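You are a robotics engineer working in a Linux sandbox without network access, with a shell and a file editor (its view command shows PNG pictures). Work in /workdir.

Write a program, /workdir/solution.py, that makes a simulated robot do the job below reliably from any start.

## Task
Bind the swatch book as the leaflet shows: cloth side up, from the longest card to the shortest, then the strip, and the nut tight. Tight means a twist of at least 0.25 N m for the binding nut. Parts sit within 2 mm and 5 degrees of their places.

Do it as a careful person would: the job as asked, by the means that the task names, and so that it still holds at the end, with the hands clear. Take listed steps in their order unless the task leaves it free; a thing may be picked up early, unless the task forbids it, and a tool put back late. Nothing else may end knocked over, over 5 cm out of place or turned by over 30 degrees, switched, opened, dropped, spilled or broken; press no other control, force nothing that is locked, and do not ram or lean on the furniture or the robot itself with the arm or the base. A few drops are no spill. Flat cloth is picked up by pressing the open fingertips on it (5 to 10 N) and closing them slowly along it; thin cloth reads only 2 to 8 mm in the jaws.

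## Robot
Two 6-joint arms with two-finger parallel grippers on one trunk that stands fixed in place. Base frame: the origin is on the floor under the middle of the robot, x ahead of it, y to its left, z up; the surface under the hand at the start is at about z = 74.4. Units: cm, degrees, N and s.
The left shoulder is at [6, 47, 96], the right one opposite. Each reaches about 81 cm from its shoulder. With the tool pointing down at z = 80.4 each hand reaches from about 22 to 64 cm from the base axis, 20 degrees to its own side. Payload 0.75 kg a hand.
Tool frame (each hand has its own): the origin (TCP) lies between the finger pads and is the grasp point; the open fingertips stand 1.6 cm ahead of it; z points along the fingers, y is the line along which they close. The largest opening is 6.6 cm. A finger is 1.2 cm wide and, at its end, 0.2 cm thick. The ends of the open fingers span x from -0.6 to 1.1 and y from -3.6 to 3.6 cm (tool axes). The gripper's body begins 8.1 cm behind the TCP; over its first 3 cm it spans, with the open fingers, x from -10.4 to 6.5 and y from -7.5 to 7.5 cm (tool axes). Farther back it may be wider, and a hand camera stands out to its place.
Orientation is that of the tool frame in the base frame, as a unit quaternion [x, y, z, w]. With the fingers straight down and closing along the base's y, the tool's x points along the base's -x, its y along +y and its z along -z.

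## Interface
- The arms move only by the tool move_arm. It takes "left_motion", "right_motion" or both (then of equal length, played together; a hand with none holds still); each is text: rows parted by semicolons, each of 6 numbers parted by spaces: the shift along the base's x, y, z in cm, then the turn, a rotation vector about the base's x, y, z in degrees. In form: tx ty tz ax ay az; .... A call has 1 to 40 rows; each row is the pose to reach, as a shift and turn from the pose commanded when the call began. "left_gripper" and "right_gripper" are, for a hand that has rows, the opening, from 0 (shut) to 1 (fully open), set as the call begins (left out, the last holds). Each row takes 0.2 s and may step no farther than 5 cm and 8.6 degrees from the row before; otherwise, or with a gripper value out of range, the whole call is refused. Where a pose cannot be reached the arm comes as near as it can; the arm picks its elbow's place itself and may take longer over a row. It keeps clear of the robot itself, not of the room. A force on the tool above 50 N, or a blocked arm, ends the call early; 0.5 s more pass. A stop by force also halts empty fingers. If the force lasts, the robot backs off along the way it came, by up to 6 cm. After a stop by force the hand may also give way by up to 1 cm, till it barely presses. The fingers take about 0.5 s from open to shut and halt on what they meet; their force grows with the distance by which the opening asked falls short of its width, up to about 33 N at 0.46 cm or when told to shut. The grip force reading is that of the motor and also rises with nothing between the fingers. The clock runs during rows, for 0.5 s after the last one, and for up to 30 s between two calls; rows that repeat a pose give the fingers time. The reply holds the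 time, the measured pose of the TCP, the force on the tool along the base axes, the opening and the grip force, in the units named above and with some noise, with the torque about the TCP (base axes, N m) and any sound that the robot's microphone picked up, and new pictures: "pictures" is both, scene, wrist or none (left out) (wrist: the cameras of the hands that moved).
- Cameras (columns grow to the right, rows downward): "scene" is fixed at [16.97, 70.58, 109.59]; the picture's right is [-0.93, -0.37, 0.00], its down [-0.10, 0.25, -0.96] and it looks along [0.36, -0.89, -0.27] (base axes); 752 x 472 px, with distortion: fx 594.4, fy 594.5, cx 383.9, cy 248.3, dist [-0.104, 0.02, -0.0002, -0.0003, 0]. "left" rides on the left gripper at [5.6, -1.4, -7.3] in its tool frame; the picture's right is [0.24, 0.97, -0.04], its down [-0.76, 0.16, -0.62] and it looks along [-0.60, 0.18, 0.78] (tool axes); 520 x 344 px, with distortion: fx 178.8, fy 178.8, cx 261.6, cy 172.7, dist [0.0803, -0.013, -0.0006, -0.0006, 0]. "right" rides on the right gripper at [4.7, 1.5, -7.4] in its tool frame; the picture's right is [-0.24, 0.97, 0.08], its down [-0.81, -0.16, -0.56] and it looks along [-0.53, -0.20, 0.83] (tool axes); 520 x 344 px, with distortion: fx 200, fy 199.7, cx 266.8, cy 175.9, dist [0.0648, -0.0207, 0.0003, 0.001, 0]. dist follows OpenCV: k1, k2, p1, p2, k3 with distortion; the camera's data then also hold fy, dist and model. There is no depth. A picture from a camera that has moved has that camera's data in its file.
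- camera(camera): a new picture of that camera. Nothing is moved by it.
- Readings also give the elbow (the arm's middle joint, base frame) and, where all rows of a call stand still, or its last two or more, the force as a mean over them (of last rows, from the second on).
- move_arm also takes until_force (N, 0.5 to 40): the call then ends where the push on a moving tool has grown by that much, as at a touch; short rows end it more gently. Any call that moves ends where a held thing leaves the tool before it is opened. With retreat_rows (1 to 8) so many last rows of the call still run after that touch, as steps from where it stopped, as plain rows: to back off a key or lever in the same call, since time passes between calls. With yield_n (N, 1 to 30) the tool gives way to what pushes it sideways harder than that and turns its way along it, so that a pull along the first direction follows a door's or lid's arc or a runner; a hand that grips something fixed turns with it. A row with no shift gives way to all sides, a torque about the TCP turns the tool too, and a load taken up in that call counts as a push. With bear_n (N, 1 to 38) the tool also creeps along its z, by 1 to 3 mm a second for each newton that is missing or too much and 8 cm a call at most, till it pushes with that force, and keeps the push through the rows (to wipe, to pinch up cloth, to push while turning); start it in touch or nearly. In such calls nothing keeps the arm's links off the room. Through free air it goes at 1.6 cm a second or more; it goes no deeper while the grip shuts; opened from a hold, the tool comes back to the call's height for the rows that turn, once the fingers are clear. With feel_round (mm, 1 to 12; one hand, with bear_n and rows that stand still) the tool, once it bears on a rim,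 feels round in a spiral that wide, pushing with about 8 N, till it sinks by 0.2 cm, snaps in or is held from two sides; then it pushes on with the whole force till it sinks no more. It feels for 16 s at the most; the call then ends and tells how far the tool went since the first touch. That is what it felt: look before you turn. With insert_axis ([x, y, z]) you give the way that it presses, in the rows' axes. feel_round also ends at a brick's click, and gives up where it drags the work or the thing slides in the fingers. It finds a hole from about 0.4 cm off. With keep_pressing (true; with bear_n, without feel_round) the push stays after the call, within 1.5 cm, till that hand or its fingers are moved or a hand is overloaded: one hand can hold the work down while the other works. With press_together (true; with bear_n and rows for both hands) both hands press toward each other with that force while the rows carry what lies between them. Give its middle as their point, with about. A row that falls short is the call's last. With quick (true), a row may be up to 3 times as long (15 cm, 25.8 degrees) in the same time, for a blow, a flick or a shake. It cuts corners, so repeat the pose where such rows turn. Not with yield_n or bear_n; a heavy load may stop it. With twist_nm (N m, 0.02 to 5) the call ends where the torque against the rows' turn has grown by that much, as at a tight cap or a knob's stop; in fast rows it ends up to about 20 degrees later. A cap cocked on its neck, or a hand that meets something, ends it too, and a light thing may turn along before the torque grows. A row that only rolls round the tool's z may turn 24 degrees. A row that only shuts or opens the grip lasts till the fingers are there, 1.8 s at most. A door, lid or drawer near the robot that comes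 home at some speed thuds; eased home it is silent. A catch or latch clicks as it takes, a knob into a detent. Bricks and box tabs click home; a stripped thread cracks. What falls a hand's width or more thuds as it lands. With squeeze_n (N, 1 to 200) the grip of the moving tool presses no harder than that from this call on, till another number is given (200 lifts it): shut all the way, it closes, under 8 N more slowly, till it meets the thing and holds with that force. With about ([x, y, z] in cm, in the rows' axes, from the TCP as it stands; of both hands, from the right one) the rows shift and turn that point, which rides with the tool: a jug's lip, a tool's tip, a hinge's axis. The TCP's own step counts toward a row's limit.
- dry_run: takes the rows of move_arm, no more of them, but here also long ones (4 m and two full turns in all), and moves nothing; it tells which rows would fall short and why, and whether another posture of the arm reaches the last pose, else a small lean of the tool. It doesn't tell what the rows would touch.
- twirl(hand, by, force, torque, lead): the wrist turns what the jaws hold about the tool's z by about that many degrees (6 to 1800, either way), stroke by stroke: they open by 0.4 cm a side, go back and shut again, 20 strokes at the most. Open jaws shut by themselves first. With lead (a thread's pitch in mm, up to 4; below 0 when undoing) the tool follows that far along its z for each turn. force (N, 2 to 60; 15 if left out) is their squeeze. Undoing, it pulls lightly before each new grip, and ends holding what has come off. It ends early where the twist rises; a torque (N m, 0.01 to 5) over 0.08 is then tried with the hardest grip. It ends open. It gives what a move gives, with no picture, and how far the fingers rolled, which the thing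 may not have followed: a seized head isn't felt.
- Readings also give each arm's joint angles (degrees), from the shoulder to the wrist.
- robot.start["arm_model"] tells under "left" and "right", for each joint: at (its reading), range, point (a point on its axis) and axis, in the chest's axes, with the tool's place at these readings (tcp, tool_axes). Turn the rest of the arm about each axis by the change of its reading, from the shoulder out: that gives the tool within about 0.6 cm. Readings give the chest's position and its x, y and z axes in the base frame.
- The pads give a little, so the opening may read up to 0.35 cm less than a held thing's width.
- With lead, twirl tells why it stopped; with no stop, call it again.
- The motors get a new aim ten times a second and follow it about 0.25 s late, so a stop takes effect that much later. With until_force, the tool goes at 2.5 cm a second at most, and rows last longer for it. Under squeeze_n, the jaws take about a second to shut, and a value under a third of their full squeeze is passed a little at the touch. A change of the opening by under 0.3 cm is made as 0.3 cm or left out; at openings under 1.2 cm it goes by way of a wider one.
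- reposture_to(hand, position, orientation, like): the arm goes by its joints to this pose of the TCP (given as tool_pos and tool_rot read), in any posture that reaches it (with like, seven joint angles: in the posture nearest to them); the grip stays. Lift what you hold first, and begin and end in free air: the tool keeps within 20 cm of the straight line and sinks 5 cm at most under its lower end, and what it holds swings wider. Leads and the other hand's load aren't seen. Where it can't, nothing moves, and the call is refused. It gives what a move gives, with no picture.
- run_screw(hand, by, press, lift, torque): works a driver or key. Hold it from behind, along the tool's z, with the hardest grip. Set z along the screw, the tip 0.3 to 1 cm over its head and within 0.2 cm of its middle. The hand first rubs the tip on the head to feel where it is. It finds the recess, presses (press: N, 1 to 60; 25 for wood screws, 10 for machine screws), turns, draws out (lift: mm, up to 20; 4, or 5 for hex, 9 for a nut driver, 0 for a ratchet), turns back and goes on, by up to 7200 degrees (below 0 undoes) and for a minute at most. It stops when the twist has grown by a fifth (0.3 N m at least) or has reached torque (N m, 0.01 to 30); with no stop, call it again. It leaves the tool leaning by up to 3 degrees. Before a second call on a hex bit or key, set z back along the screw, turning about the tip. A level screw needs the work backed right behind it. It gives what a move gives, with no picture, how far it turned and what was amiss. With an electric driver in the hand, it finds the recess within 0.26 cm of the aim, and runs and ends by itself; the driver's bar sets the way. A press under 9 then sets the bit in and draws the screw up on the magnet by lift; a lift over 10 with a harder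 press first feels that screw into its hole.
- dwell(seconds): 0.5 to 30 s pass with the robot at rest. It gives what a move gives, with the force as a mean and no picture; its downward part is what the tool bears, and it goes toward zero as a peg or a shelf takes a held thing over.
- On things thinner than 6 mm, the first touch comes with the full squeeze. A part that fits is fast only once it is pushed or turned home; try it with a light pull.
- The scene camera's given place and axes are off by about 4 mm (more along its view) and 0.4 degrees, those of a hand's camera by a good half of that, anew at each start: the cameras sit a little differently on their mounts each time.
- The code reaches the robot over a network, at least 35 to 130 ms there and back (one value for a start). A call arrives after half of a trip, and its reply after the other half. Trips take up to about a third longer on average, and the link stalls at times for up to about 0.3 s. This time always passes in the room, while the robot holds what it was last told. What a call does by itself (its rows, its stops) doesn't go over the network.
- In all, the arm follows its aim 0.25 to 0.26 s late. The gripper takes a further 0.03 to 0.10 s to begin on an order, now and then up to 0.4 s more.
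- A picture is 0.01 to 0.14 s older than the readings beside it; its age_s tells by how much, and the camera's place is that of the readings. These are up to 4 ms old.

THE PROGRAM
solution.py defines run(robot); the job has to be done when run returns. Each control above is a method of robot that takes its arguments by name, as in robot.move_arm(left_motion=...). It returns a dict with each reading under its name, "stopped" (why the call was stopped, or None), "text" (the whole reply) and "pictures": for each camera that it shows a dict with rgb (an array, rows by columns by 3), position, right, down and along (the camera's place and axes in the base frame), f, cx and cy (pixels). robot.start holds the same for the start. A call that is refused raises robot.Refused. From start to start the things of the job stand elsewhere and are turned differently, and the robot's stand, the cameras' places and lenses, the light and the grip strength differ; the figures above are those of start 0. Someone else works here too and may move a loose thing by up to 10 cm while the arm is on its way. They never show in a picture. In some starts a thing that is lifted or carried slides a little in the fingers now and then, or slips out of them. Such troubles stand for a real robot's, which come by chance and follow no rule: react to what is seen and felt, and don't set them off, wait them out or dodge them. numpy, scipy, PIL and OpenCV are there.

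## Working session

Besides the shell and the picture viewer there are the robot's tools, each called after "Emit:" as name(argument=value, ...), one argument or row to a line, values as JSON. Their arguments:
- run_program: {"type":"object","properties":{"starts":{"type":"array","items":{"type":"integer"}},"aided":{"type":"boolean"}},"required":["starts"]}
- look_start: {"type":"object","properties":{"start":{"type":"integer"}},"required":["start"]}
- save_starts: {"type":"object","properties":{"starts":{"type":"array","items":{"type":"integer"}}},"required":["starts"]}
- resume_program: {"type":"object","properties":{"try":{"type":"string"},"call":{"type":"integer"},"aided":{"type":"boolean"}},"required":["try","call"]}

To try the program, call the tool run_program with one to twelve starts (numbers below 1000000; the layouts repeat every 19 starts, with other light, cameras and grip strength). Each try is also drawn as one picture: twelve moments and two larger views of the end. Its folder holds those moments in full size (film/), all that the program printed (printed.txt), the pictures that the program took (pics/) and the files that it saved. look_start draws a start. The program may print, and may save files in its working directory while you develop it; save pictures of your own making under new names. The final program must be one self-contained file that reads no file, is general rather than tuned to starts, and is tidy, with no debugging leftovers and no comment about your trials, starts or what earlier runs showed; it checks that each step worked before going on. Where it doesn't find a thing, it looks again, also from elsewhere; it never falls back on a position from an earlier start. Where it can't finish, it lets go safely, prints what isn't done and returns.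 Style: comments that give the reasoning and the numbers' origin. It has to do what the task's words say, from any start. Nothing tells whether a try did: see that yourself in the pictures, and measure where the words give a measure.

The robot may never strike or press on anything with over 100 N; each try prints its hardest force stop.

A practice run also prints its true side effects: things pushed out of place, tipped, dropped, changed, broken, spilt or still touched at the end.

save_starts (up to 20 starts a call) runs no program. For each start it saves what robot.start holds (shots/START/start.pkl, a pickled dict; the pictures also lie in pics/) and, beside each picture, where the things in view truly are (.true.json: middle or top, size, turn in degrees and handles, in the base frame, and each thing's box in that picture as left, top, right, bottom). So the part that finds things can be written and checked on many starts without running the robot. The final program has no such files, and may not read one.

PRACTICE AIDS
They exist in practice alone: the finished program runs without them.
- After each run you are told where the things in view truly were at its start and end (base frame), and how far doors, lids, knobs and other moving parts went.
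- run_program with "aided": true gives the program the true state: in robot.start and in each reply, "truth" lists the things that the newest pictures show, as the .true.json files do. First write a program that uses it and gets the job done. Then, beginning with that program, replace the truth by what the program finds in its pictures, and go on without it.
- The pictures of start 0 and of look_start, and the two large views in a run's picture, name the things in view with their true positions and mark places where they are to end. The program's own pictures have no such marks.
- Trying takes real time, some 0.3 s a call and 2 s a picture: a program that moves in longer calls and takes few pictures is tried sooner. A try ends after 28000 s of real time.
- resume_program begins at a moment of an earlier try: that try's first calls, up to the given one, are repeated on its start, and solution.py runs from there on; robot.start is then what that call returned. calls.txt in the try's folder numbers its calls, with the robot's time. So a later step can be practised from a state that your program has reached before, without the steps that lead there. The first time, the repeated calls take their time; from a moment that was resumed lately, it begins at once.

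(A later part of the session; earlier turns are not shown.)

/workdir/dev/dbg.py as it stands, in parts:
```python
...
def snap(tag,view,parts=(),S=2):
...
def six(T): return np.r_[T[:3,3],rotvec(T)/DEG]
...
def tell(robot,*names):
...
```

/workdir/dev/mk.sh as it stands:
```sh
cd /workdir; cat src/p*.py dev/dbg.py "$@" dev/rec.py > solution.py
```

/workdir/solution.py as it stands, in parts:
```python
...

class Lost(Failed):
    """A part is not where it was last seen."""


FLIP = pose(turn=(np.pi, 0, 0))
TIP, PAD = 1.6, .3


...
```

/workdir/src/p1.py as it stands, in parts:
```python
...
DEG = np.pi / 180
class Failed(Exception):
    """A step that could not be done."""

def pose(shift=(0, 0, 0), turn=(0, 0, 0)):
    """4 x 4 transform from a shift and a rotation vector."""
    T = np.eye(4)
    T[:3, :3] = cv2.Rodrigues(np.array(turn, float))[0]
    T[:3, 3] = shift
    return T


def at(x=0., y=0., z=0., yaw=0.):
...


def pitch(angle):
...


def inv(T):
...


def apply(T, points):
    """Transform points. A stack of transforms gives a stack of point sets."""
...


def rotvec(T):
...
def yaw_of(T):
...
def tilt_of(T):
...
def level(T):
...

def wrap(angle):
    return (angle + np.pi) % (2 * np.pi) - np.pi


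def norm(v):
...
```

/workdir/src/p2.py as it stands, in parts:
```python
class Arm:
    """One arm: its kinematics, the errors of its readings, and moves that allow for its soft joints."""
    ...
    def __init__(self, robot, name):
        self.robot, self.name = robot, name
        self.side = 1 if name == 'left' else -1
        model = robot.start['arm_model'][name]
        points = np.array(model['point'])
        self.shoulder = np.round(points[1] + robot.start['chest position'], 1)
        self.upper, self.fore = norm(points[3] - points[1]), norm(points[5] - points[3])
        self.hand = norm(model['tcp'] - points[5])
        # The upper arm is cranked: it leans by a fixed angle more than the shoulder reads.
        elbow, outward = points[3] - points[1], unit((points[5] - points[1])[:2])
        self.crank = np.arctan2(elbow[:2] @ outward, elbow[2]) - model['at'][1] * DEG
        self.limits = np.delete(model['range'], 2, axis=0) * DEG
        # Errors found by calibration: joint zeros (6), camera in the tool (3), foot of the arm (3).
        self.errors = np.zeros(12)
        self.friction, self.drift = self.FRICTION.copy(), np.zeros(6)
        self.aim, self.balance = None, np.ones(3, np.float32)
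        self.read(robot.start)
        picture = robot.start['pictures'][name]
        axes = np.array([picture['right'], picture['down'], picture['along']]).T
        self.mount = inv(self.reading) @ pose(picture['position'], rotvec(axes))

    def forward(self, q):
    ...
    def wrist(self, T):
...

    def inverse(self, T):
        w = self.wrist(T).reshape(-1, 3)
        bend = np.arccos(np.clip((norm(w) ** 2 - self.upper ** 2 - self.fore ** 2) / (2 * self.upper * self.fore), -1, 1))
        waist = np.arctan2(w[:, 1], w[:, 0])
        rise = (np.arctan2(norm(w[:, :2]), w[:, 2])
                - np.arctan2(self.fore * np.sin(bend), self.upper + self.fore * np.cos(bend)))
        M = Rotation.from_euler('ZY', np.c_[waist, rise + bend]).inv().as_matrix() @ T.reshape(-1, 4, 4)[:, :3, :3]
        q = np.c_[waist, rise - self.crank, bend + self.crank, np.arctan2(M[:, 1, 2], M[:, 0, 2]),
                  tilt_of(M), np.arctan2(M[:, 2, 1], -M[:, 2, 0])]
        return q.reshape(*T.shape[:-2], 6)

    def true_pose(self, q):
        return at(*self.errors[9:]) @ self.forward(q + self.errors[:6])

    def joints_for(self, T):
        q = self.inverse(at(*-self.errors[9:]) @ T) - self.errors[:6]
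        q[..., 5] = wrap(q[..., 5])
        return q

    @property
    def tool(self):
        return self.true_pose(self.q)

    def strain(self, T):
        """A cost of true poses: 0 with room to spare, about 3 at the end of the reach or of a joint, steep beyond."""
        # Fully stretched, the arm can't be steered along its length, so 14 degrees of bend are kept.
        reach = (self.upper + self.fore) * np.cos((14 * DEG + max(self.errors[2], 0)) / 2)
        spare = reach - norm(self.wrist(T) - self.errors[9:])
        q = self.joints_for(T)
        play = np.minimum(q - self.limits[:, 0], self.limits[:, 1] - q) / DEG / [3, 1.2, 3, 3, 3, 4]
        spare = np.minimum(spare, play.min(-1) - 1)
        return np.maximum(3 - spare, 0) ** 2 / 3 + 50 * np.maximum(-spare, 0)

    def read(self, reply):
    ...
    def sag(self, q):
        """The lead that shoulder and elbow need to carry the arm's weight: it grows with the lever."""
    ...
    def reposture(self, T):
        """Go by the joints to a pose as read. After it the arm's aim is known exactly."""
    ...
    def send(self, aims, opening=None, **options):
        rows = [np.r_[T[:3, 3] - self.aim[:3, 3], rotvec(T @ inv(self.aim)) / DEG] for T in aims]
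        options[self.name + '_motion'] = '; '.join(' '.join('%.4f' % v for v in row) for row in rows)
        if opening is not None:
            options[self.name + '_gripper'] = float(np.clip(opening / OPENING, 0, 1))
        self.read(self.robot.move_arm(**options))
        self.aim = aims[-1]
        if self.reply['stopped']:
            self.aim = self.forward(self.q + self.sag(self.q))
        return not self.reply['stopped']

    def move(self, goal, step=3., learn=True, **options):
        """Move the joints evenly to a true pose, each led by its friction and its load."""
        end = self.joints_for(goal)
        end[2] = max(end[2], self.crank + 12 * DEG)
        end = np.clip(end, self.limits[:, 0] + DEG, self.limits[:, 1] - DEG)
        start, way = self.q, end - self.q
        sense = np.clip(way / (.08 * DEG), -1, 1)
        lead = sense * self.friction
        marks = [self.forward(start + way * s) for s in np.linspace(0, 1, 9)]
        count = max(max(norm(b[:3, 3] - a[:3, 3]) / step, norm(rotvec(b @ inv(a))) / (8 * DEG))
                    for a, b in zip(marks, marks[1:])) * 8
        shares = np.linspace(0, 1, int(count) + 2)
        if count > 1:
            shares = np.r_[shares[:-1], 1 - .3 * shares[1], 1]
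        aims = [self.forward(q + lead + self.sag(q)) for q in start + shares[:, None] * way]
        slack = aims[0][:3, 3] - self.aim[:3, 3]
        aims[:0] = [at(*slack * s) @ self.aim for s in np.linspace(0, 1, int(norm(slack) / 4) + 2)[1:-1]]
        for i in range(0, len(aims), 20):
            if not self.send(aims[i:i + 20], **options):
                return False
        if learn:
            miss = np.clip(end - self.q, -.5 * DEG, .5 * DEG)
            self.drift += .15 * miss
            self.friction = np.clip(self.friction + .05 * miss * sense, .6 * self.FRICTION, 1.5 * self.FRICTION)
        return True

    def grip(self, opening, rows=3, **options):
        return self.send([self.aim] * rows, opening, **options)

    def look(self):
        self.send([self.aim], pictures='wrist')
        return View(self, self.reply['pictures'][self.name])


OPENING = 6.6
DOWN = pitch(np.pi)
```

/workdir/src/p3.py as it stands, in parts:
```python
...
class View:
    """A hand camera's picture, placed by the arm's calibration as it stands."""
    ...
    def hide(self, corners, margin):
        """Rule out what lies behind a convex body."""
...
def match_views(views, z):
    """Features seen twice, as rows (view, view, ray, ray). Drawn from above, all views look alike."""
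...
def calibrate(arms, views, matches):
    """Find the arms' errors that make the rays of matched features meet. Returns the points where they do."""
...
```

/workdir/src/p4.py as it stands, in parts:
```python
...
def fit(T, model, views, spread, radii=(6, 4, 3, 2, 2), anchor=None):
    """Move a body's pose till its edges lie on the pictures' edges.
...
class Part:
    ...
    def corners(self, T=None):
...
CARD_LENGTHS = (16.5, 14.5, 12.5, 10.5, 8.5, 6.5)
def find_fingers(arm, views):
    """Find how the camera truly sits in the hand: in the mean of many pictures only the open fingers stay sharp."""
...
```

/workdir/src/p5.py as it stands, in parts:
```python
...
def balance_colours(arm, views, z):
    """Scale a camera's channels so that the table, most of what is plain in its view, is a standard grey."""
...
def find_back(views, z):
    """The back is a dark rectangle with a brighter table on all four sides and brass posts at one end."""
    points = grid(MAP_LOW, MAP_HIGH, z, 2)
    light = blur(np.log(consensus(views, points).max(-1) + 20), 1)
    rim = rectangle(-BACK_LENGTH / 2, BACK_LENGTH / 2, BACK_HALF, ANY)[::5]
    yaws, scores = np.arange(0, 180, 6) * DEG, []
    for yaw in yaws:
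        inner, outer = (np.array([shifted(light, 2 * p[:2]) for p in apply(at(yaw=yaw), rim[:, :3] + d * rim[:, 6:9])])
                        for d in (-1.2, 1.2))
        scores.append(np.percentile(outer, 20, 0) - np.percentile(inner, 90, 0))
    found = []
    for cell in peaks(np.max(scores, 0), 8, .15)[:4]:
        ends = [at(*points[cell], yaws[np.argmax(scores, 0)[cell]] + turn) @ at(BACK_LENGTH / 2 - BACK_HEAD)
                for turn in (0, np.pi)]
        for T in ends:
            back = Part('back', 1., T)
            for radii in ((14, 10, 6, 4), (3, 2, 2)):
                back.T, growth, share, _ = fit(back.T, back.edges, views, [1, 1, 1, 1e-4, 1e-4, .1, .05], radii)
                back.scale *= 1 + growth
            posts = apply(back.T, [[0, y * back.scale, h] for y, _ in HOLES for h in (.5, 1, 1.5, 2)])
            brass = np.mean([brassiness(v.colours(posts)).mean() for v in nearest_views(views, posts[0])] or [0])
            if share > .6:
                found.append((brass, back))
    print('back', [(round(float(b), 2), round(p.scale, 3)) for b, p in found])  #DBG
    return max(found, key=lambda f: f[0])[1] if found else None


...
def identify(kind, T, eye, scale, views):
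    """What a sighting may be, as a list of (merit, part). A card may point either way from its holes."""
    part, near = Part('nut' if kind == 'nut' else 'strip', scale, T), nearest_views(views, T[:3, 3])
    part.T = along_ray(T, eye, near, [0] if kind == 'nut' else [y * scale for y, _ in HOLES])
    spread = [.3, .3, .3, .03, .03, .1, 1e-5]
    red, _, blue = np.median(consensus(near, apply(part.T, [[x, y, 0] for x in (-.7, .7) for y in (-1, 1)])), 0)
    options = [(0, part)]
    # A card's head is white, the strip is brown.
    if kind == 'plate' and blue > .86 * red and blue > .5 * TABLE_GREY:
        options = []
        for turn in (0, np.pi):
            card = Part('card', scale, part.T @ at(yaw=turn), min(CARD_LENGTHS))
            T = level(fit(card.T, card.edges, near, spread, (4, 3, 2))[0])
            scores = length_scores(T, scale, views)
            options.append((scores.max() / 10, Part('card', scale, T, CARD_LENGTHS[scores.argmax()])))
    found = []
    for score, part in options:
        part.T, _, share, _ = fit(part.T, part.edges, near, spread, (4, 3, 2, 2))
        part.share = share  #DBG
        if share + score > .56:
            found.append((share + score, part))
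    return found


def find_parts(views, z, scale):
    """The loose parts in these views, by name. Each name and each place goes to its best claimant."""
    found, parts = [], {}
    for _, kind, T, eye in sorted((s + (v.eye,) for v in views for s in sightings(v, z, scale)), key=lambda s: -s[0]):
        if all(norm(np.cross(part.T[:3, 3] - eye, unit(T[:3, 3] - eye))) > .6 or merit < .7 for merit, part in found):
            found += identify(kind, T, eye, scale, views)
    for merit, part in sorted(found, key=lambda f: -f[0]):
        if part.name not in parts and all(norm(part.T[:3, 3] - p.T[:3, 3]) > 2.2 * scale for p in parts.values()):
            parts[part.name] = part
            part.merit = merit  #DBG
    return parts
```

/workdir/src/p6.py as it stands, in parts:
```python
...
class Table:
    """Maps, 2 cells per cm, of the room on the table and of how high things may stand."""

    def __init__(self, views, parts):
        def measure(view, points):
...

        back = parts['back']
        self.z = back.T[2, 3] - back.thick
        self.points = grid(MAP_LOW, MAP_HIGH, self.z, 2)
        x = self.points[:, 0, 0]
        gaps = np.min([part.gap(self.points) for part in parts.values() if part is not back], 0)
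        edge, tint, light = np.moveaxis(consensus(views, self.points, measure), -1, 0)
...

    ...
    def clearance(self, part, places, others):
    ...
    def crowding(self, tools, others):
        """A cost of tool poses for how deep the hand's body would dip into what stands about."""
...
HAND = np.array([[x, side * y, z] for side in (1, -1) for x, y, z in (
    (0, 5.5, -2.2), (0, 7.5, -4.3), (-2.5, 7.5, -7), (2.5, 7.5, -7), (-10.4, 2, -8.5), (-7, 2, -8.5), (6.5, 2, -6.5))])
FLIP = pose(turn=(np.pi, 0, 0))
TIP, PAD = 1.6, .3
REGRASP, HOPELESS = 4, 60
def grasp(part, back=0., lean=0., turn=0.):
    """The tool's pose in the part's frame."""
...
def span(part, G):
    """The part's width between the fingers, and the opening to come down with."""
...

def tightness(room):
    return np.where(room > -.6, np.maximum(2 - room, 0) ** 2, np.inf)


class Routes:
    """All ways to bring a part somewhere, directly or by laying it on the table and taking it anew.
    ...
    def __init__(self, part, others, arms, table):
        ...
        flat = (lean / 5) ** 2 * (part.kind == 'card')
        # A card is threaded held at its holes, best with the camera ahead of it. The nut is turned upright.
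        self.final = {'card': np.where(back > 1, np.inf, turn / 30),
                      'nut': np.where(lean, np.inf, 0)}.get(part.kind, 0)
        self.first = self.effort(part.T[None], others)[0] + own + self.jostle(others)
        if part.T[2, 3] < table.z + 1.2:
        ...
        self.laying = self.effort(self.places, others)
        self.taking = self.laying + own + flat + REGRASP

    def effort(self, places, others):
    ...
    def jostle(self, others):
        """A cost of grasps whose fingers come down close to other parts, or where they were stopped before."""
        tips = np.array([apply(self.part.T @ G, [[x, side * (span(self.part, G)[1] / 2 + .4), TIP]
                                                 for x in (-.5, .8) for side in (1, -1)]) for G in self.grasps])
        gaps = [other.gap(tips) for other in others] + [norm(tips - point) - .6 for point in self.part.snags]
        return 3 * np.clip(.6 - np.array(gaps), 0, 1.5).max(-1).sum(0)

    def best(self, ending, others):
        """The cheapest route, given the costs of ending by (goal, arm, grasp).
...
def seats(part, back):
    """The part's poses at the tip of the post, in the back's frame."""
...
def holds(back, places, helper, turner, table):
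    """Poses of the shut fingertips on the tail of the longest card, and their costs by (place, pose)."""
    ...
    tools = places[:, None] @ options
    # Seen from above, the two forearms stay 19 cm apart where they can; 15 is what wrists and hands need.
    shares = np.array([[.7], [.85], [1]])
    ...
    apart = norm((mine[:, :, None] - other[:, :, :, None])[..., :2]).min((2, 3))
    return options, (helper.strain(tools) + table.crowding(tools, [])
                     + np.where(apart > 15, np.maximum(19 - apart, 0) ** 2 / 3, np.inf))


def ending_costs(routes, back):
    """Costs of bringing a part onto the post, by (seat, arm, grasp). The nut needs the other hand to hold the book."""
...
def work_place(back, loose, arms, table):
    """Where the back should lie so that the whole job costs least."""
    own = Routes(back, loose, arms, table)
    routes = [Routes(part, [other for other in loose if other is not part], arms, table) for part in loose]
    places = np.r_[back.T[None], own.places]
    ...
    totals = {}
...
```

View /workdir/v/a.png

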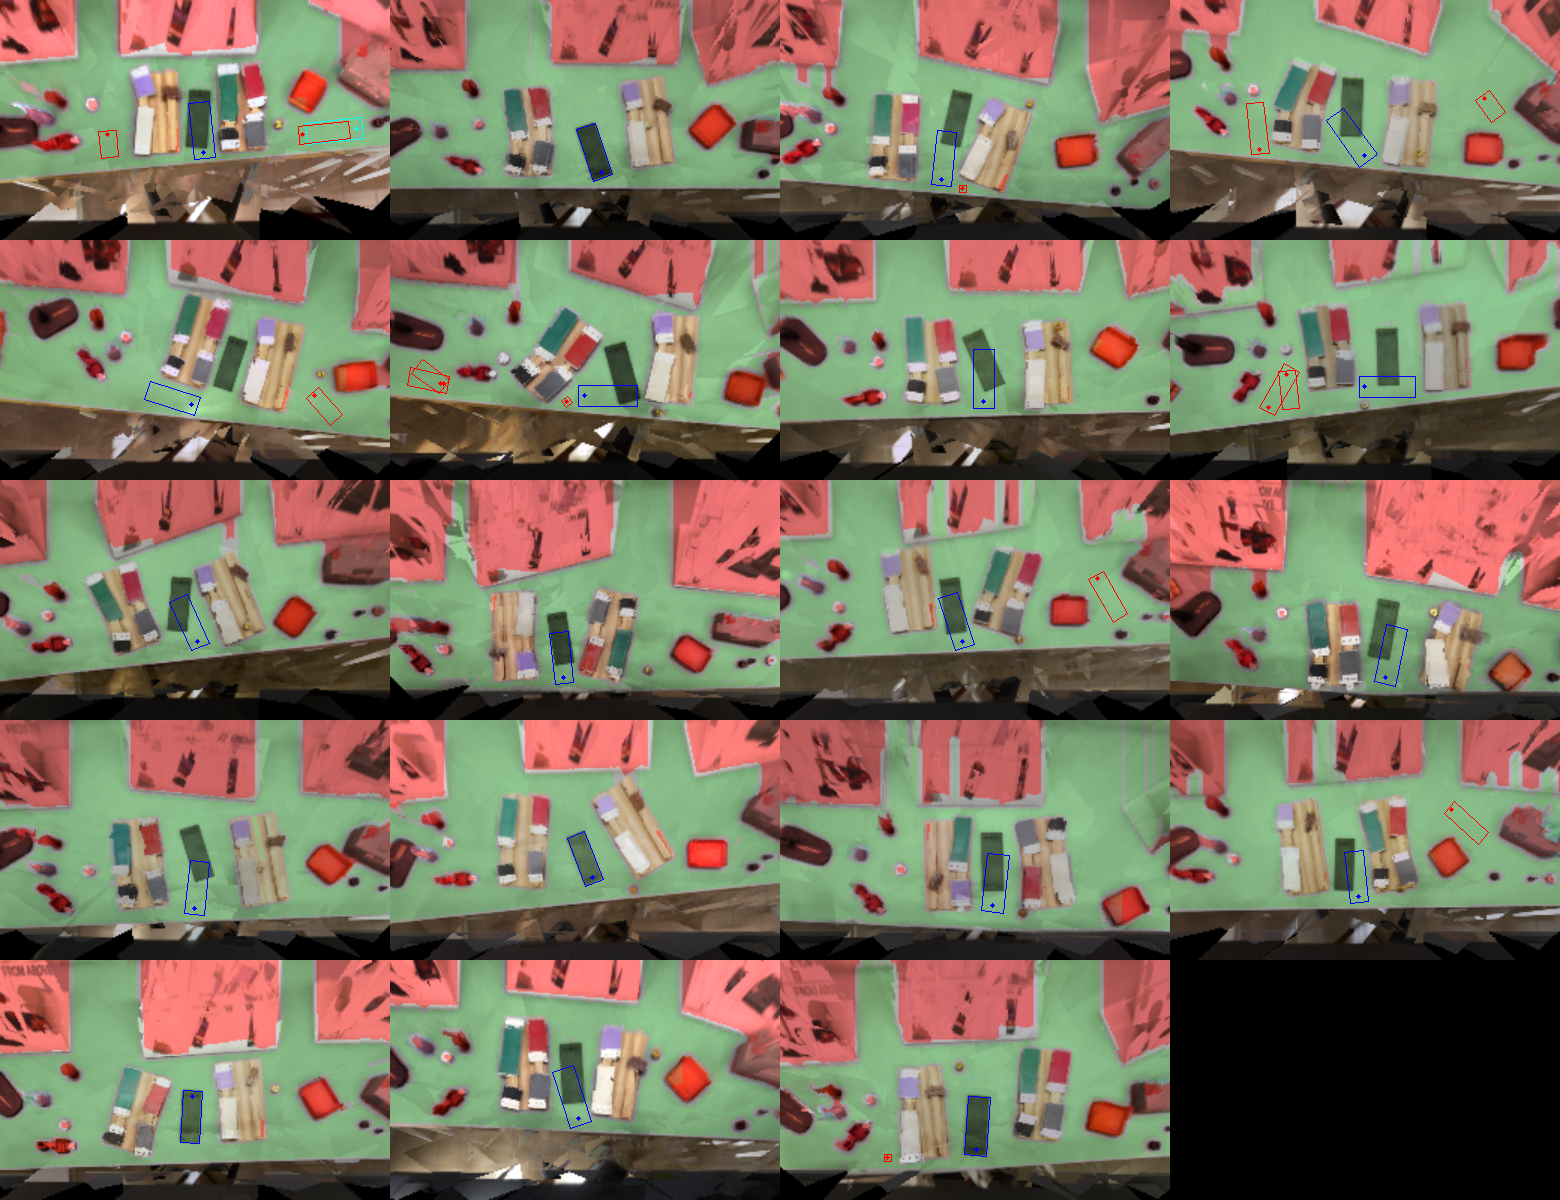

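```bash
cd /workdir && python - <<'E'
s=open('src/p2.py').read()
s=s.replace('''    def inverse(self, T):
        w = self.wrist(T).reshape(-1, 3)
        bend = np.arccos(np.clip((norm(w) ** 2 - self.upper ** 2 - self.fore ** 2) / (2 * self.upper * self.fore), -1, 1))
''','''    def inverse(self, T, least_bend=0.):
        w = self.wrist(T).reshape(-1, 3)
        bend = np.arccos(np.clip((norm(w) ** 2 - self.upper ** 2 - self.fore ** 2) / (2 * self.upper * self.fore),
                                 -1, np.cos(least_bend)))
''')
s=s.replace('''        q = self.inverse(at(*-self.errors[9:]) @ T) - self.errors[:6]''','''        q = self.inverse(at(*-self.errors[9:]) @ T, self.least_bend) - self.errors[:6]''')
s=s.replace('''    @property
    def tool(self):''','''    @property
    def least_bend(self):
        """Fully stretched, the arm can't be steered along its length."""
        return 14 * DEG + max(self.errors[2], 0)

    @property
    def tool(self):''')
s=s.replace('''        # Fully stretched, the arm can't be steered along its length, so 14 degrees of bend are kept.
        reach = (self.upper + self.fore) * np.cos((14 * DEG + max(self.errors[2], 0)) / 2)
''','''        reach = (self.upper + self.fore) * np.cos(self.least_bend / 2)
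''')
s=s.replace('''        end = self.joints_for(goal)
        end[2] = max(end[2], self.crank + 12 * DEG)
        end = np.clip(end, self''','''        end = np.clip(self.joints_for(goal), self''')
s=s.replace('''            self.aim = self.forward(self.q + self.sag(self.q))
        return not self.reply['stopped']
''','''            self.aim = self.forward(self.q + self.sag(self.q))
            raise Failed(self.reply['stopped'])
''')
s=s.replace('''            if not self.send(aims[i:i + 20], **options):
                return False
''','''            self.send(aims[i:i + 20], **options)
''')
s=s.replace('''1.5 * self.FRICTION)
        return True
''','''1.5 * self.FRICTION)

    def settle(self, goal, within, tries=5):
        """Each move ends a millimetre or so off, by chance: repeat it till the readings are near enough."""
        for _ in range(tries):
            self.move(goal, step=1)
            if np.all(np.abs(apply(inv(goal), self.tool[:3, 3])) < within):
                break

    def swing(self, goal, **options):
        """A long move. It goes by stages, so that the hand turns about the vertical and its load stays level."""
        start, way, tool = self.q, self.joints_for(goal) - self.q, self.tool
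        turn = way[0] - way[5]
        turn += wrap(yaw_of(goal @ inv(tool)) - turn)
        lean = rotvec(inv(at(yaw=turn) @ tool) @ goal)
        for s in np.linspace(0, 1, int(np.abs(way).max() / (50 * DEG)) + 2)[1:-1]:
            T = at(yaw=s * turn) @ tool @ pose(turn=s * lean)
            self.move(at(*self.wrist(self.true_pose(start + s * way)) - self.wrist(T)) @ T, **options)
        self.move(goal, **options)

    def roll(self, angle, rate):
        """Turn the hand about its own axis by `rate` a row. Returns the torque about that axis."""
        self.send([self.aim @ at(yaw=a) for a in np.linspace(0, angle, int(abs(angle) / rate) + 2)[1:]])
        return abs(self.reply[self.name + '_wrist_torque'] @ self.reading[:3, 2])
''')
s=s.replace("        return self.send([self.aim] * rows, opening, **options)","        self.send([self.aim] * rows, opening, **options)")
open('src/p2.py','w').write(s)

s=open('src/p5.py').read()
s=s.replace("            if share > .6:\n                found.append((brass, back))","            if share > .6 and brass > .07 and abs(back.scale - 1) < .2:\n                found.append((brass, back))")
s=s.replace('''def find_parts(views, z, scale):
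    """The loose parts in these views, by name. Each name and each place goes to its best claimant."""''','''def find_parts(views, z, scale):
    """The loose parts in these views, by name. Each name and each place goes to its best claimant."""''')
open('src/p5.py','w').write(s)

s=open('src/p6.py').read()
s=s.replace('''        # A card is threaded held at its holes, best with the camera ahead of it. The nut is turned upright.
        self.final = {'card': np.where(back > 1, np.inf, turn / 30),
                      'nut': np.where(lean, np.inf, 0)}.get(part.kind, 0)
''','''        # A card is threaded held at its holes, with the camera ahead of it. The nut is put on upright.
        self.final = np.where({'card': (back > 1) | (turn > 0), 'nut': lean}.get(part.kind, 0), np.inf, 0)
''')
s=s.replace('''        self.taking = self.laying + own + flat + REGRASP
''','''        detour = norm(self.places[:, :3, 3] - part.T[:3, 3]) / 30
        self.taking = self.laying + own + flat + REGRASP + detour[:, None, None]
''')
s=s.replace('''    return options, (helper.strain(tools) + table.crowding(tools, [])
                     + np.where(apart > 15, np.maximum(19 - apart, 0) ** 2 / 3, np.inf))
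''','''    # The turning hand's rail sweeps 7.9 cm round the post.
    sweep = norm(apply(options, HAND)[..., :2]).min(1) - 7.9
    return options, helper.strain(tools) + table.crowding(tools, []) + tightness(np.minimum(apart / 2 - 8, sweep - 1.3))
''').replace("stay 19 cm apart","stay 20 cm apart")
open('src/p6.py','w').write(s)
E
cat > src/p7.py <<'E'


ORDER = ['card %d' % (i + 1) for i in range(len(CARD_LENGTHS))] + ['strip', 'nut']
SURVEY = ((26, 36, 96, 0, 0), (40, 38, 96, 0, 0), (49, 26, 96, 0, 12), (46, 10, 95, -15, 15), (36, 0, 94, 0, 0),
          (24, 10, 94, 0, 0), (38, 14, 88, 60, 15), (36, 18, 88, -80, -15), (40, 20, 89, -160, 0))


def refit(part, T, view, spread, anchor=None):
    """Fit a part in one picture, searching wider while its edges aren't found. None if they never are."""
    tries = []
    for radii in ((5, 3, 2, 2), (12, 8, 5, 3, 2, 2), (24, 16, 12, 8, 5, 3, 2, 2)):
        tries.append(fit(T, part.edges, [view], spread + [1e-5], radii, anchor))
        if tries[-1][2] > .8:
            break
    T, _, share, count = max(tries, key=lambda t: t[2] + .03 * (t is tries[0]))
    part.note = '%.2f %d /%d' % (share, count, len(tries))  #DBG
    return T if share > .45 and count > 12 else None


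class Job:
    def __init__(self, robot):
        self.robot = robot
        self.arms = [Arm(robot, name) for name in ('right', 'left')]
        self.arm, self.back, self.table = self.arms[0], None, None
        self.loose, self.bound, self.free_twists = {}, [], []

    # Moving about

    @staticmethod
    def parked(arm):
        return at(24, 34 * arm.side, 96) @ DOWN

    def rise(self, arm, height=8):
        gap = self.table.z + height + TIP - arm.tool[2, 3] if self.table else 0
        if gap > 1:
            arm.move(at(z=gap) @ arm.tool, step=1.5)

    def travel(self, arm, goal, height=8, **options):
        """Go over everything on the table to a pose."""
        self.rise(arm, height)
        gap = max(self.table.z + height + TIP - goal[2, 3], 0)
        arm.swing(at(z=gap) @ goal, **options)
        if gap:
            arm.move(goal)

    def park(self, arm):
        if norm((arm.tool - self.parked(arm))[:3, 3]) > 3:
            self.rise(arm)
            arm.swing(self.parked(arm))

    def use(self, arm):
        """One arm works at a time; the other waits aside."""
        self.park(self.other(arm))
        self.arm = arm

    def other(self, arm):
        return self.arms[arm is self.arms[0]]

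    # Looking

    def survey(self, shift=0.):
        views = []
        for arm in self.arms:
            self.use(arm)
            self.rise(arm)
            for x, y, z, yaw, lean in SURVEY:
                arm.move(at(x + shift, (y - shift) * arm.side, z, yaw * arm.side * DEG) @ pitch(-lean * DEG) @ DOWN,
                         opening=OPENING)
                views.append(arm.look())
        return views

    def set_up(self):
        """Calibrate the arms on the scene itself, then find the parts and the room on the table."""
        views = [View(arm, self.robot.start['pictures'][arm.name]) for arm in self.arms]
        for arm in self.arms:
            arm.reposture(self.parked(arm))
        views += self.survey()
        for arm in self.arms:
            find_fingers(arm, [v for v in views if v.arm is arm])
        z = np.median(calibrate(self.arms, views, match_views(views, 76))[:, 2])
        for arm in self.arms:
            balance_colours(arm, [v for v in views if v.arm is arm], z - 2)
        for shift in (0, 3, -3):
            views += self.survey(shift) if shift else []
            self.back = find_back(views, z - 1.5)
            found = find_parts(views, z, self.back.scale) if self.back else {}
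            if len(found) == len(ORDER):
                self.loose = {name: found[name] for name in ORDER}
                self.table = Table(views, self.back, self.others(self.back))
                return
        raise Failed('not all parts were found')

    def others(self, part):
        return [other for other in [self.back, *self.loose.values()] if other is not part]

    def track(self, part, view):
        """Bring a lying part's pose up to date."""
        if part is self.back:
            view = copy.copy(view)
            view.free = view.free.copy()
            for layer in self.bound:
                view.hide(layer.corners(part.T @ layer.seat), 1)
        T = refit(part, part.T, view, [.5, .5, .15, .004, .004, .05])
        print('  track', part.name, T is not None and six(inv(part.T) @ T), part.note)  #DBG
        if T is None:
            snap(part.name + ' lost', view, [part])  #DBG
            raise Lost(part)
        part.T = squared(T)

    def in_hand(self, part):
        """Measure how the part sits in the fingers. Returns the view, with what the part hides ruled out."""
        view = self.arm.look()
        spread = [.3, .2, .05, .002, .002, 1e-4] if part.kind == 'nut' else [.3, .1, .2, .02, .1, .03]
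        T = refit(part, view.tool @ part.held, view, spread, view.tool @ at(PAD, 0, 1))
        print('  hand', T is not None and six(inv(view.tool @ part.held) @ T), part.note, self.arm.width)  #DBG
        if T is None:
            snap(part.name + ' not in hand', view, [part])  #DBG
            raise Failed('the %s is not seen in the hand' % part.name)
        part.T, part.held = T, inv(view.tool) @ T
        view.hide(part.corners(), 4)
        return view

    def look_round(self, point):
        """Pictures of a place from four sides, as near to that as the better placed arm gets."""
        arm = min(self.arms, key=lambda a: norm(a.shoulder - point) - 6 * (a is self.arm))
        self.use(arm)
        outward = point - arm.shoulder
        centre = at(*point[:2], self.table.z + 14, np.arctan2(outward[1], outward[0]) + 40 * DEG * arm.side)
        views = []
        for x, y in ((-7, -6), (-7, 6), (0, 5), (0, -5)):
            self.travel(arm, centre @ at(x, y) @ pitch(-12 * DEG) @ DOWN, opening=OPENING)
            views.append(arm.look())
        return views

    def search(self, part):
        """Find a part anew: first round its last place, then all over the table."""
        views = []
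        for shift in (None, 0, 3):
            views += self.look_round(part.T[:3, 3]) if shift is None else self.survey(shift)
            if part is self.back:
                found = find_back(views, self.table.z + part.thick)
            else:
                found = find_parts(views, self.table.z + 1.5, part.scale).get(part.name)
            print('search', part.name, shift, found and six(found.T))  #DBG
            if found and all(norm(found.T[:3, 3] - other.T[:3, 3]) > 1 for other in self.others(part)):
                part.T = found.T
                return
        raise Failed('the %s is nowhere to be seen' % part.name)

    # Handling

    def pick(self, part, G):
        arm, (width, opening) = self.arm, span(part, G)
        self.travel(arm, at(z=6) @ part.T @ G, opening=opening)
        for height in (3, 1.9 if part is self.back else 1.4):
            self.track(part, arm.look())
            arm.move(at(z=height) @ part.T @ G)
        self.track(part, arm.look())
        snap(part.name + ' hover', View(arm, arm.reply['pictures'][arm.name]), [part])  #DBG
        # Where a card lies on the table itself, the fingertips stop just over it and then press on it lightly.
        goal, bottom = part.T @ G, part.T[2, 3] - part.thick
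        flat = part.kind == 'card' and bottom < self.table.z + .5
        if flat:
            goal = at(z=bottom + .1 - fingertips(goal, opening)[:, 2].min()) @ goal
        arm.settle(at(z=.3 * (not flat)) @ goal, (.2, .1, .2), 3)
        arm.move(at(z=-.35 * flat) @ goal, step=1, learn=False)
        print('  err', six(inv(goal) @ arm.tool), arm.reply[arm.name + '_force'])  #DBG
        if arm.tool[2, 3] > goal[2, 3] + .4:
            part.snags += list(fingertips(goal, opening))
            raise Failed('the fingers did not get down beside the ' + part.name)
        arm.grip(0, 6, squeeze_n=20)
        if not width - .4 < arm.width < width + .3:
            part.snags += list(fingertips(goal, opening)[:1])
            raise Failed('the fingers missed the ' + part.name)
        part.held = inv(arm.tool) @ part.T
        arm.move(at(z=5) @ arm.tool, step=1.5)
        view = self.in_hand(part)
        snap(part.name + ' lifted', view, [part])  #DBG

    def let_go(self, part):
        self.arm.grip(self.arm.width + .9)
        part.held = None
        self.arm.move(at(z=5) @ self.arm.tool, step=1.5)

    def lay(self, part, T):
        arm = self.arm
        self.travel(arm, at(z=5) @ T @ inv(part.held), 12 if part is self.back else 8)
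        self.in_hand(part)
        goal = T @ inv(part.held)
        goal = at(z=max(self.table.z - fingertips(goal, arm.width)[:, 2].min(), 0)) @ goal
        arm.move(at(z=1.5) @ goal)
        arm.move(at(z=.05) @ goal, step=.5, learn=False)
        part.T = at(*(arm.tool @ part.held)[:2, 3], T[2, 3], yaw_of(arm.tool @ part.held))
        self.let_go(part)
        self.track(part, arm.look())
        snap(part.name + ' laid', View(arm, arm.reply['pictures'][arm.name]), [part])  #DBG

    def thread(self, part, seat):
        arm, back = self.arm, self.back

        def goal(z, x=0.):
            return back.T @ at(x, 0, z) @ seat @ inv(part.held)

        def above():
            return (inv(back.T @ seat) @ arm.tool @ part.held)[2, 3]

        self.travel(arm, goal(2.5, -4))
        self.track(back, self.in_hand(part))
        arm.move(goal(.9, -2))
        self.track(back, self.in_hand(part))
        for _ in range(10):
            arm.move(goal(.5), learn=False)
            self.track(back, self.in_hand(part))
            arm.settle(goal(.25), (.07, .07, .2), 4)
            for depth in (-.5, -.9):
                arm.move(goal(depth), step=.25, learn=False)
                print('  peck', (inv(back.T @ seat) @ arm.tool @ part.held)[:3, 3], arm.reply[arm.name + '_force'])  #DBG
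                if not -.4 < above() < -.12:
                    break
            self.track(back, self.in_hand(part))
            snap(part.name + ' pecked', View(arm, arm.reply['pictures'][arm.name]), [part, back])  #DBG
            if above() < -.35:
                break
        else:
            raise Failed('the %s did not go onto the post' % part.name)
        stack = sum(layer.thick for layer in self.bound)
        part.seat = at(0, 0, stack + part.thick, yaw_of(seat))
        if part.kind == 'nut':
            end = -.7 * back.scale
        else:
            end = stack - seat[2, 3] + max(part.thick, -fingertips(inv(part.held), arm.width)[:, 2].min()) + .2
        for z in np.linspace(end, -.5, int(-end / .9) + 2)[-2::-1]:
            for _ in range(4):
                arm.move(goal(z), step=.4, learn=False)
                print('  down %.2f %.2f' % (z, above() - z))  #DBG
                if above() < z + .35:
                    break
                # It has come down on the side pins: ease off and line it up again.
                arm.move(goal(min(above() + .3, -.4)), learn=False)
                self.track(back, self.in_hand(part))
        self.let_go(part)
        part.T = back.T @ (at(z=end) @ seat if part.kind == 'nut' else part.seat)
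        self.check_seat(part, 1. if part.kind == 'nut' else .3)

    def check_seat(self, part, headroom):
        """Look whether the part is on the post, level, and at most `headroom` over the layer under it."""
        view = self.arm.look()
        self.track(self.back, view)
        T = refit(part, part.T, view, [.3, .3, .3, .05, .05, .05])
        snap(part.name + ' seat', view, [part, self.back])  #DBG
        if T is None:
            raise Lost(part)
        part.T, off = T, inv(self.back.T @ part.seat) @ T
        print('  seat', six(off), part.note)  #DBG
        if norm(off[:2, 3]) > .3 or off[2, 3] > headroom or part.kind != 'nut' and norm(rotvec(off)) > 5 * DEG:
            raise Failed('the %s is not in its place' % part.name)

    def recover(self, part, failure):
        """Get clear, put down what is still held, and find again whatever may have moved."""
        arm = self.arm
        if part.held is None or arm.width < .15:
            part.held = None
            arm.grip(max(arm.width + .9, 2))
        self.rise(arm, 10)
        arm.reposture(arm.reading)
        if part.held is not None:
            self.put_down(part)
        else:
            self.search(part)
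        if isinstance(failure, Lost) and failure.part is not part:
            self.search(failure.part)

    def put_down(self, part):
        others = self.others(part)
        places = self.table.places(part, others)
        tools = places @ inv(part.held)
        costs = (self.arm.strain(tools) + self.table.crowding(tools, others)
                 + tightness(self.table.clearance(part, places, others)) + norm(places[:, :3, 3] - part.T[:3, 3]) / 30)
        self.lay(part, places[costs.argmin()])

    def carry(self, part, place=None):
        """One leg of a part's way to the post or, for the back, to a place. Tells whether it has arrived."""
        others = self.others(part)
        routes = Routes(part, others, self.arms, self.table)
        ending = routes.effort(place[None], []) if part is self.back else ending_costs(routes, self.back)
        cost, arm, G, via, goal = routes.best(ending, others)
        print(part.name, 'leg %.1f' % cost, arm.name, six(G @ FLIP), via is not None and six(via), 'call', len(self.robot.log))  #DBG
        if cost > HOPELESS:
            raise Failed('the %s is out of reach' % part.name)
        self.use(arm)
        self.pick(part, G)
        if via is None and part is not self.back:
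            self.thread(part, seats(part, self.back)[goal])
        else:
            self.lay(part, place if via is None else via)
        return via is None

    def persist(self, part, step):
        """Repeat a step till it tells that it is through, and recover from what goes wrong on the way."""
        failure = None
        for _ in range(9):
            try:
                if failure:
                    self.recover(part, failure)
                failure = None
                if step():
                    return
            except (Failed, self.robot.Refused) as error:
                print('Trying again:', error)
                tell(self.robot, 'swatch', 'binding'); print('call', len(self.robot.log))  #DBG
                failure = error
        raise Failed('the %s could not be brought to its place' % part.name)

    # The nut

    def hold_book(self, helper):
        """Press the shut fingertips on the book's tail so that it can't turn with the nut."""
        options, costs = holds(self.back, self.back.T[None], helper, self.other(helper), self.table)
        H = options[costs.argmin()]
        print('hold %.1f' % costs.min(), six(H @ FLIP))  #DBG
        self.use(helper)
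        self.travel(helper, at(z=4) @ self.back.T @ H, opening=0)
        self.track(self.back, helper.look())
        helper.settle(at(z=1) @ self.back.T @ H, (.2, .2, .2))
        for z in (.4, 0, -.3, -.6, -.9):
            goal = at(z=z) @ self.back.T @ H
            helper.move(goal, learn=False)
            print('  press', z, helper.tool[:3, 3] - goal[:3, 3], helper.reply[helper.name + '_force'])  #DBG
            if helper.tool[2, 3] > goal[2, 3] + .4:
                return
        raise Failed('the holding hand did not meet the book')

    def stroke_start(self, arm, nut):
        """The roll at which strokes begin, so that the motor block stays away from the holding hand."""
        rolls = np.arange(-165, 166, 15) * DEG
        q = arm.joints_for(nut.T @ grasp(nut))
        tools = np.array([arm.true_pose(np.r_[q[:5], roll]) for roll in rolls])
        apart = norm(apply(tools, HAND)[:, :, None] - apply(self.other(arm).tool, HAND)).min((1, 2))
        merit = apart - self.table.crowding(tools, [])
        count = round(STROKE / (15 * DEG))
        return rolls[np.argmax([merit[i:i + count + 1].min() for i in range(len(rolls) - count)])]

    def stroke(self, arm):
        """Turn the gripped nut by one stroke. Returns the twist that it took, beyond the wrist's own friction."""
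        turned, twists = 0, [0, 0]
        while turned < STROKE - DEG and np.mean(twists[-2:]) < TIGHT:
            step = min((30 if twists[-1] < .12 else 10) * DEG, STROKE - turned)
            torque = arm.roll(step, 8 * DEG)
            turned += step
            if len(self.free_twists) < 16:
                self.free_twists.append(torque)
            twists.append(torque - np.median(self.free_twists))
        print('  twists', np.array(twists[2:]), '%.2f' % np.median(self.free_twists), arm.width)  #DBG
        return np.mean(twists[-2:])

    def tighten(self, nut):
        arm = self.arm
        self.hold_book(self.other(arm))
        self.arm, start, (width, opening) = arm, self.stroke_start(arm, nut), span(nut, FLIP)

        def goal():
            T = level(nut.T) @ grasp(nut)
            return level(nut.T) @ grasp(nut, turn=arm.joints_for(T)[5] - start)

        arm.roll(start - arm.q[5], 20 * DEG)
        self.travel(arm, at(z=2.5) @ goal(), opening=opening)
        for _ in range(40):
            self.track(nut, arm.look())
            arm.settle(goal(), (.1, .1, .15), 3)
            arm.grip(0, 5, squeeze_n=200)
            if abs(arm.width - width) > .45:
                raise Failed('the fingers missed the nut')
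            twist = self.stroke(arm)
            arm.grip(opening, 2)
            if twist >= TIGHT:
                break
            arm.roll(start - arm.q[5], 20 * DEG)
        else:
            raise Failed('the nut did not get tight')
        arm.move(at(z=4) @ arm.tool, step=1.5)
        self.check_seat(nut, .3)

    def run(self):
        self.set_up()
        place = work_place(self.back, self.others(self.back), self.arms, self.table)
        if not np.allclose(place, self.back.T):
            self.persist(self.back, lambda: self.carry(self.back, place))
        for name in ORDER:
            part = self.loose[name]
            self.persist(part, lambda: self.carry(part))
            if name == 'nut':
                self.tighten(part)
            self.bound.append(self.loose.pop(name))


STROKE, TIGHT = 120 * DEG, .38


def run(robot):
    job = Job(robot)
    try:
        job.run()
        print('The swatch book is bound.')
    except (Failed, robot.Refused) as error:
        print('Stopped, because %s. Not done: %s.' % (error, ', '.join(ORDER[len(job.bound):])))
    for arm in (job.arm, job.other(job.arm)):
        job.park(arm)
E
python - <<'E'
s=open('/workdir/src/p1.py').read()
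s=s.replace('''def pose(shift''','''class Lost(Failed):
    def __init__(self, part):
        super().__init__('the %s is not where it was' % part.name)
        self.part = part


def pose(shift''',1)
s=s.replace('''def wrap(''','''def squared(T):
    """A lying part's tilt is measured to about 3 degrees: less than 4 is taken as none."""
    return level(T) if tilt_of(T) < 4 * DEG else T


def wrap(''',1)
open('/workdir/src/p1.py','w').write(s)
s=open('/workdir/src/p5.py').read()
s=s.replace("        part.T, _, share, _ = fit(part.T, part.edges, near, spread, (4, 3, 2, 2))\n","        T, _, share, _ = fit(part.T, part.edges, near, spread, (4, 3, 2, 2))\n        part.T = squared(T)\n")
open('/workdir/src/p5.py','w').write(s)
s=open('/workdir/src/p6.py').read()
s=s.replace("def __init__(self, views, parts):","def __init__(self, views, back, loose):").replace("        back = parts['back']\n","").replace("for part in parts.values() if part is not back]","for part in loose]")
s=s.replace('''        tips = np.array([apply(self.part.T @ G, [[x, side * (span(self.part, G)[1] / 2 + .4), TIP]
                                                 for x in (-.5, .8) for side in (1, -1)]) for G in self.grasps])
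''','''        tips = np.array([fingertips(self.part.T @ G, span(self.part, G)[1]) for G in self.grasps])
''')
s=s.replace('''def tightness(''','''def fingertips(tool, opening):
    return apply(tool, [[x, side * (opening / 2 + .3), TIP] for x in (-.25, .8) for side in (1, -1)])


def tightness(''')
open('/workdir/src/p6.py','w').write(s)
E
sh dev/mk.sh
```

```text
(no output)
```

Emit:
run_program(
  starts=[0],
  aided=true,
)

```text
start 0: the program ran to its end; ended at 1417 s after 826 calls; force stops 0; side effects: none; picture: runs/023_start0/film.png
truly, at the start (base frame, cm): swatch book back middle [48.1, -1.4, 76.6], turned -94.0 degrees; green satin swatch middle [55.0, -11.3, 76.3], turned -87.0 degrees; cream cotton swatch middle [43.7, 16.6, 76.3], turned 85.0 degrees; red satin swatch middle [57.8, -19.5, 76.3], turned 102.0 degrees; grey wool swatch middle [43.6, -19.8, 76.3], turned -87.0 degrees; purple lining swatch middle [58.8, 16.5, 76.3], turned -73.0 degrees; black crepe swatch middle [41.1, -11.3, 76.3], turned 97.0 degrees; binding strip middle [55.3, 7.7, 76.5], turned -88.0 degrees; binding nut middle [45.9, -27.9, 75.1], turned -15.0 degrees; card rest middle [50.6, -15.6, 75.3], turned -87.0 degrees; card rest middle [50.0, 11.9, 75.3], turned -88.0 degrees; orange tray middle [56.3, -37.5, 75.7], turned -29.0 degrees
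truly, at the end (base frame, cm): swatch book back middle [45.1, -1.9, 76.6], turned 96.0 degrees; green satin swatch middle [44.8, -1.9, 75.1], turned 96.0 degrees; cream cotton swatch middle [43.8, -2.1, 75.4], turned 96.0 degrees; red satin swatch middle [42.7, -2.2, 75.7], turned 97.0 degrees; grey wool swatch middle [41.7, -2.3, 76.0], turned 96.0 degrees; purple lining swatch middle [40.8, -2.4, 77.7], turned 96.0 degrees; black crepe swatch middle [41.1, -11.3, 76.3], turned 97.0 degrees; binding strip middle [55.3, 7.7, 76.5], turned -88.0 degrees; binding nut middle [45.9, -27.9, 75.1], turned -15.0 degrees; jar lid middle [52.8, 33.7, 75.6], turned -106.0 degrees; puffer bulb middle [53.6, 43.9, 77.4], turned -92.0 degrees; card rest middle [50.6, -15.6, 75.3], turned -87.0 degrees; orange tray middle [56.3, -37.5, 75.7], turned -29.0 degrees; card rest middle [50.0, 11.9, 75.3], turned -88.0 degrees; tension nut middle [46.4, -60.9, 75.2], turned -57.0 degrees
, ('purple lini', [40.8, -2.4, 77.7], 96.0, 19), ('black crepe', [41.1, -11.3, 76.3], 97.0, 0), ('binding str', [55.3, 7.7, 76.5], -88.0, 0), ('binding nut', [45.9, -27.9, 75.1], -15.0, 0)]
call 428
search card 5 None None
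search card 5 0 None
search card 5 3 None
Trying again: the card 5 is nowhere to be seen
   truth [('swatch book', [45.1, -1.9, 76.6], 96.0, 0), ('green satin', [44.8, -1.9, 75.1], 96.0, 0), ('cream cotto', [43.8, -2.1, 75.4], 96.0, 0), ('red satin s', [42.7, -2.2, 75.7], 97.0, 0), ('grey wool s', [41.7, -2.3, 76.0], 96.0, 0), ('purple lini', [40.8, -2.4, 77.7], 96.0, 19), ('black crepe', [41.1, -11.3, 76.3], 97.0, 0), ('binding str', [55.3, 7.7, 76.5], -88.0, 0), ('binding nut', [45.9, -27.9, 75.1], -15.0, 0)]
call 523
search card 5 None None
search card 5 0 None
search card 5 3 None
Trying again: the card 5 is nowhere to be seen
   truth [('swatch book', [45.1, -1.9, 76.6], 96.0, 0), ('green satin', [44.8, -1.9, 75.1], 96.0, 0), ('cream cotto', [43.8, -2.1, 75.4], 96.0, 0), ('red satin s', [42.7, -2.2, 75.7], 97.0, 0), ('grey wool s', [41.7, -2.3, 76.0], 96.0, 0), ('purple lini', [40.8, -2.4, 77.7], 96.0, 19), ('black crepe', [41.1, -11.3, 76.3], 97.0, 0), ('binding str', [55.3, 7.7, 76.5], -88.0, 0), ('binding nut', [45.9, -27.9, 75.1], -15.0, 0)]
call 623
search card 5 None None
search card 5 0 None
search card 5 3 None
Trying again: the card 5 is nowhere to be seen
   truth [('swatch book', [45.1, -1.9, 76.6], 96.0, 0), ('green satin', [44.8, -1.9, 75.1], 96.0, 0), ('cream cotto', [43.8, -2.1, 75.4], 96.0, 0), ('red satin s', [42.7, -2.2, 75.7], 97.0, 0), ('grey wool s', [41.7, -2.3, 76.0], 96.0, 0), ('purple lini', [40.8, -2.4, 77.7], 96.0, 19), ('black crepe', [41.1, -11.3, 76.3], 97.0, 0), ('binding str', [55.3, 7.7, 76.5], -88.0, 0), ('binding nut', [45.9, -27.9, 75.1], -15.0, 0)]
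call 723
search card 5 None None
search card 5 0 None
search card 5 3 None
Trying again: the card 5 is nowhere to be seen
   truth [('swatch book', [45.1, -1.9, 76.6], 96.0, 0), ('green satin', [44.8, -1.9, 75.1], 96.0, 0), ('cream cotto', [43.8, -2.1, 75.4], 96.0, 0), ('red satin s', [42.7, -2.2, 75.7], 97.0, 0), ('grey wool s', [41.7, -2.3, 76.0], 96.0, 0), ('purple lini', [40.8, -2.4, 77.7], 96.0, 19), ('black crepe', [41.1, -11.3, 76.3], 97.0, 0), ('binding str', [55.3, 7.7, 76.5], -88.0, 0), ('binding nut', [45.9, -27.9, 75.1], -15.0, 0)]
call 823
Stopped, because the card 5 could not be brought to its place. Not done: card 5, card 6, strip, nut.
```

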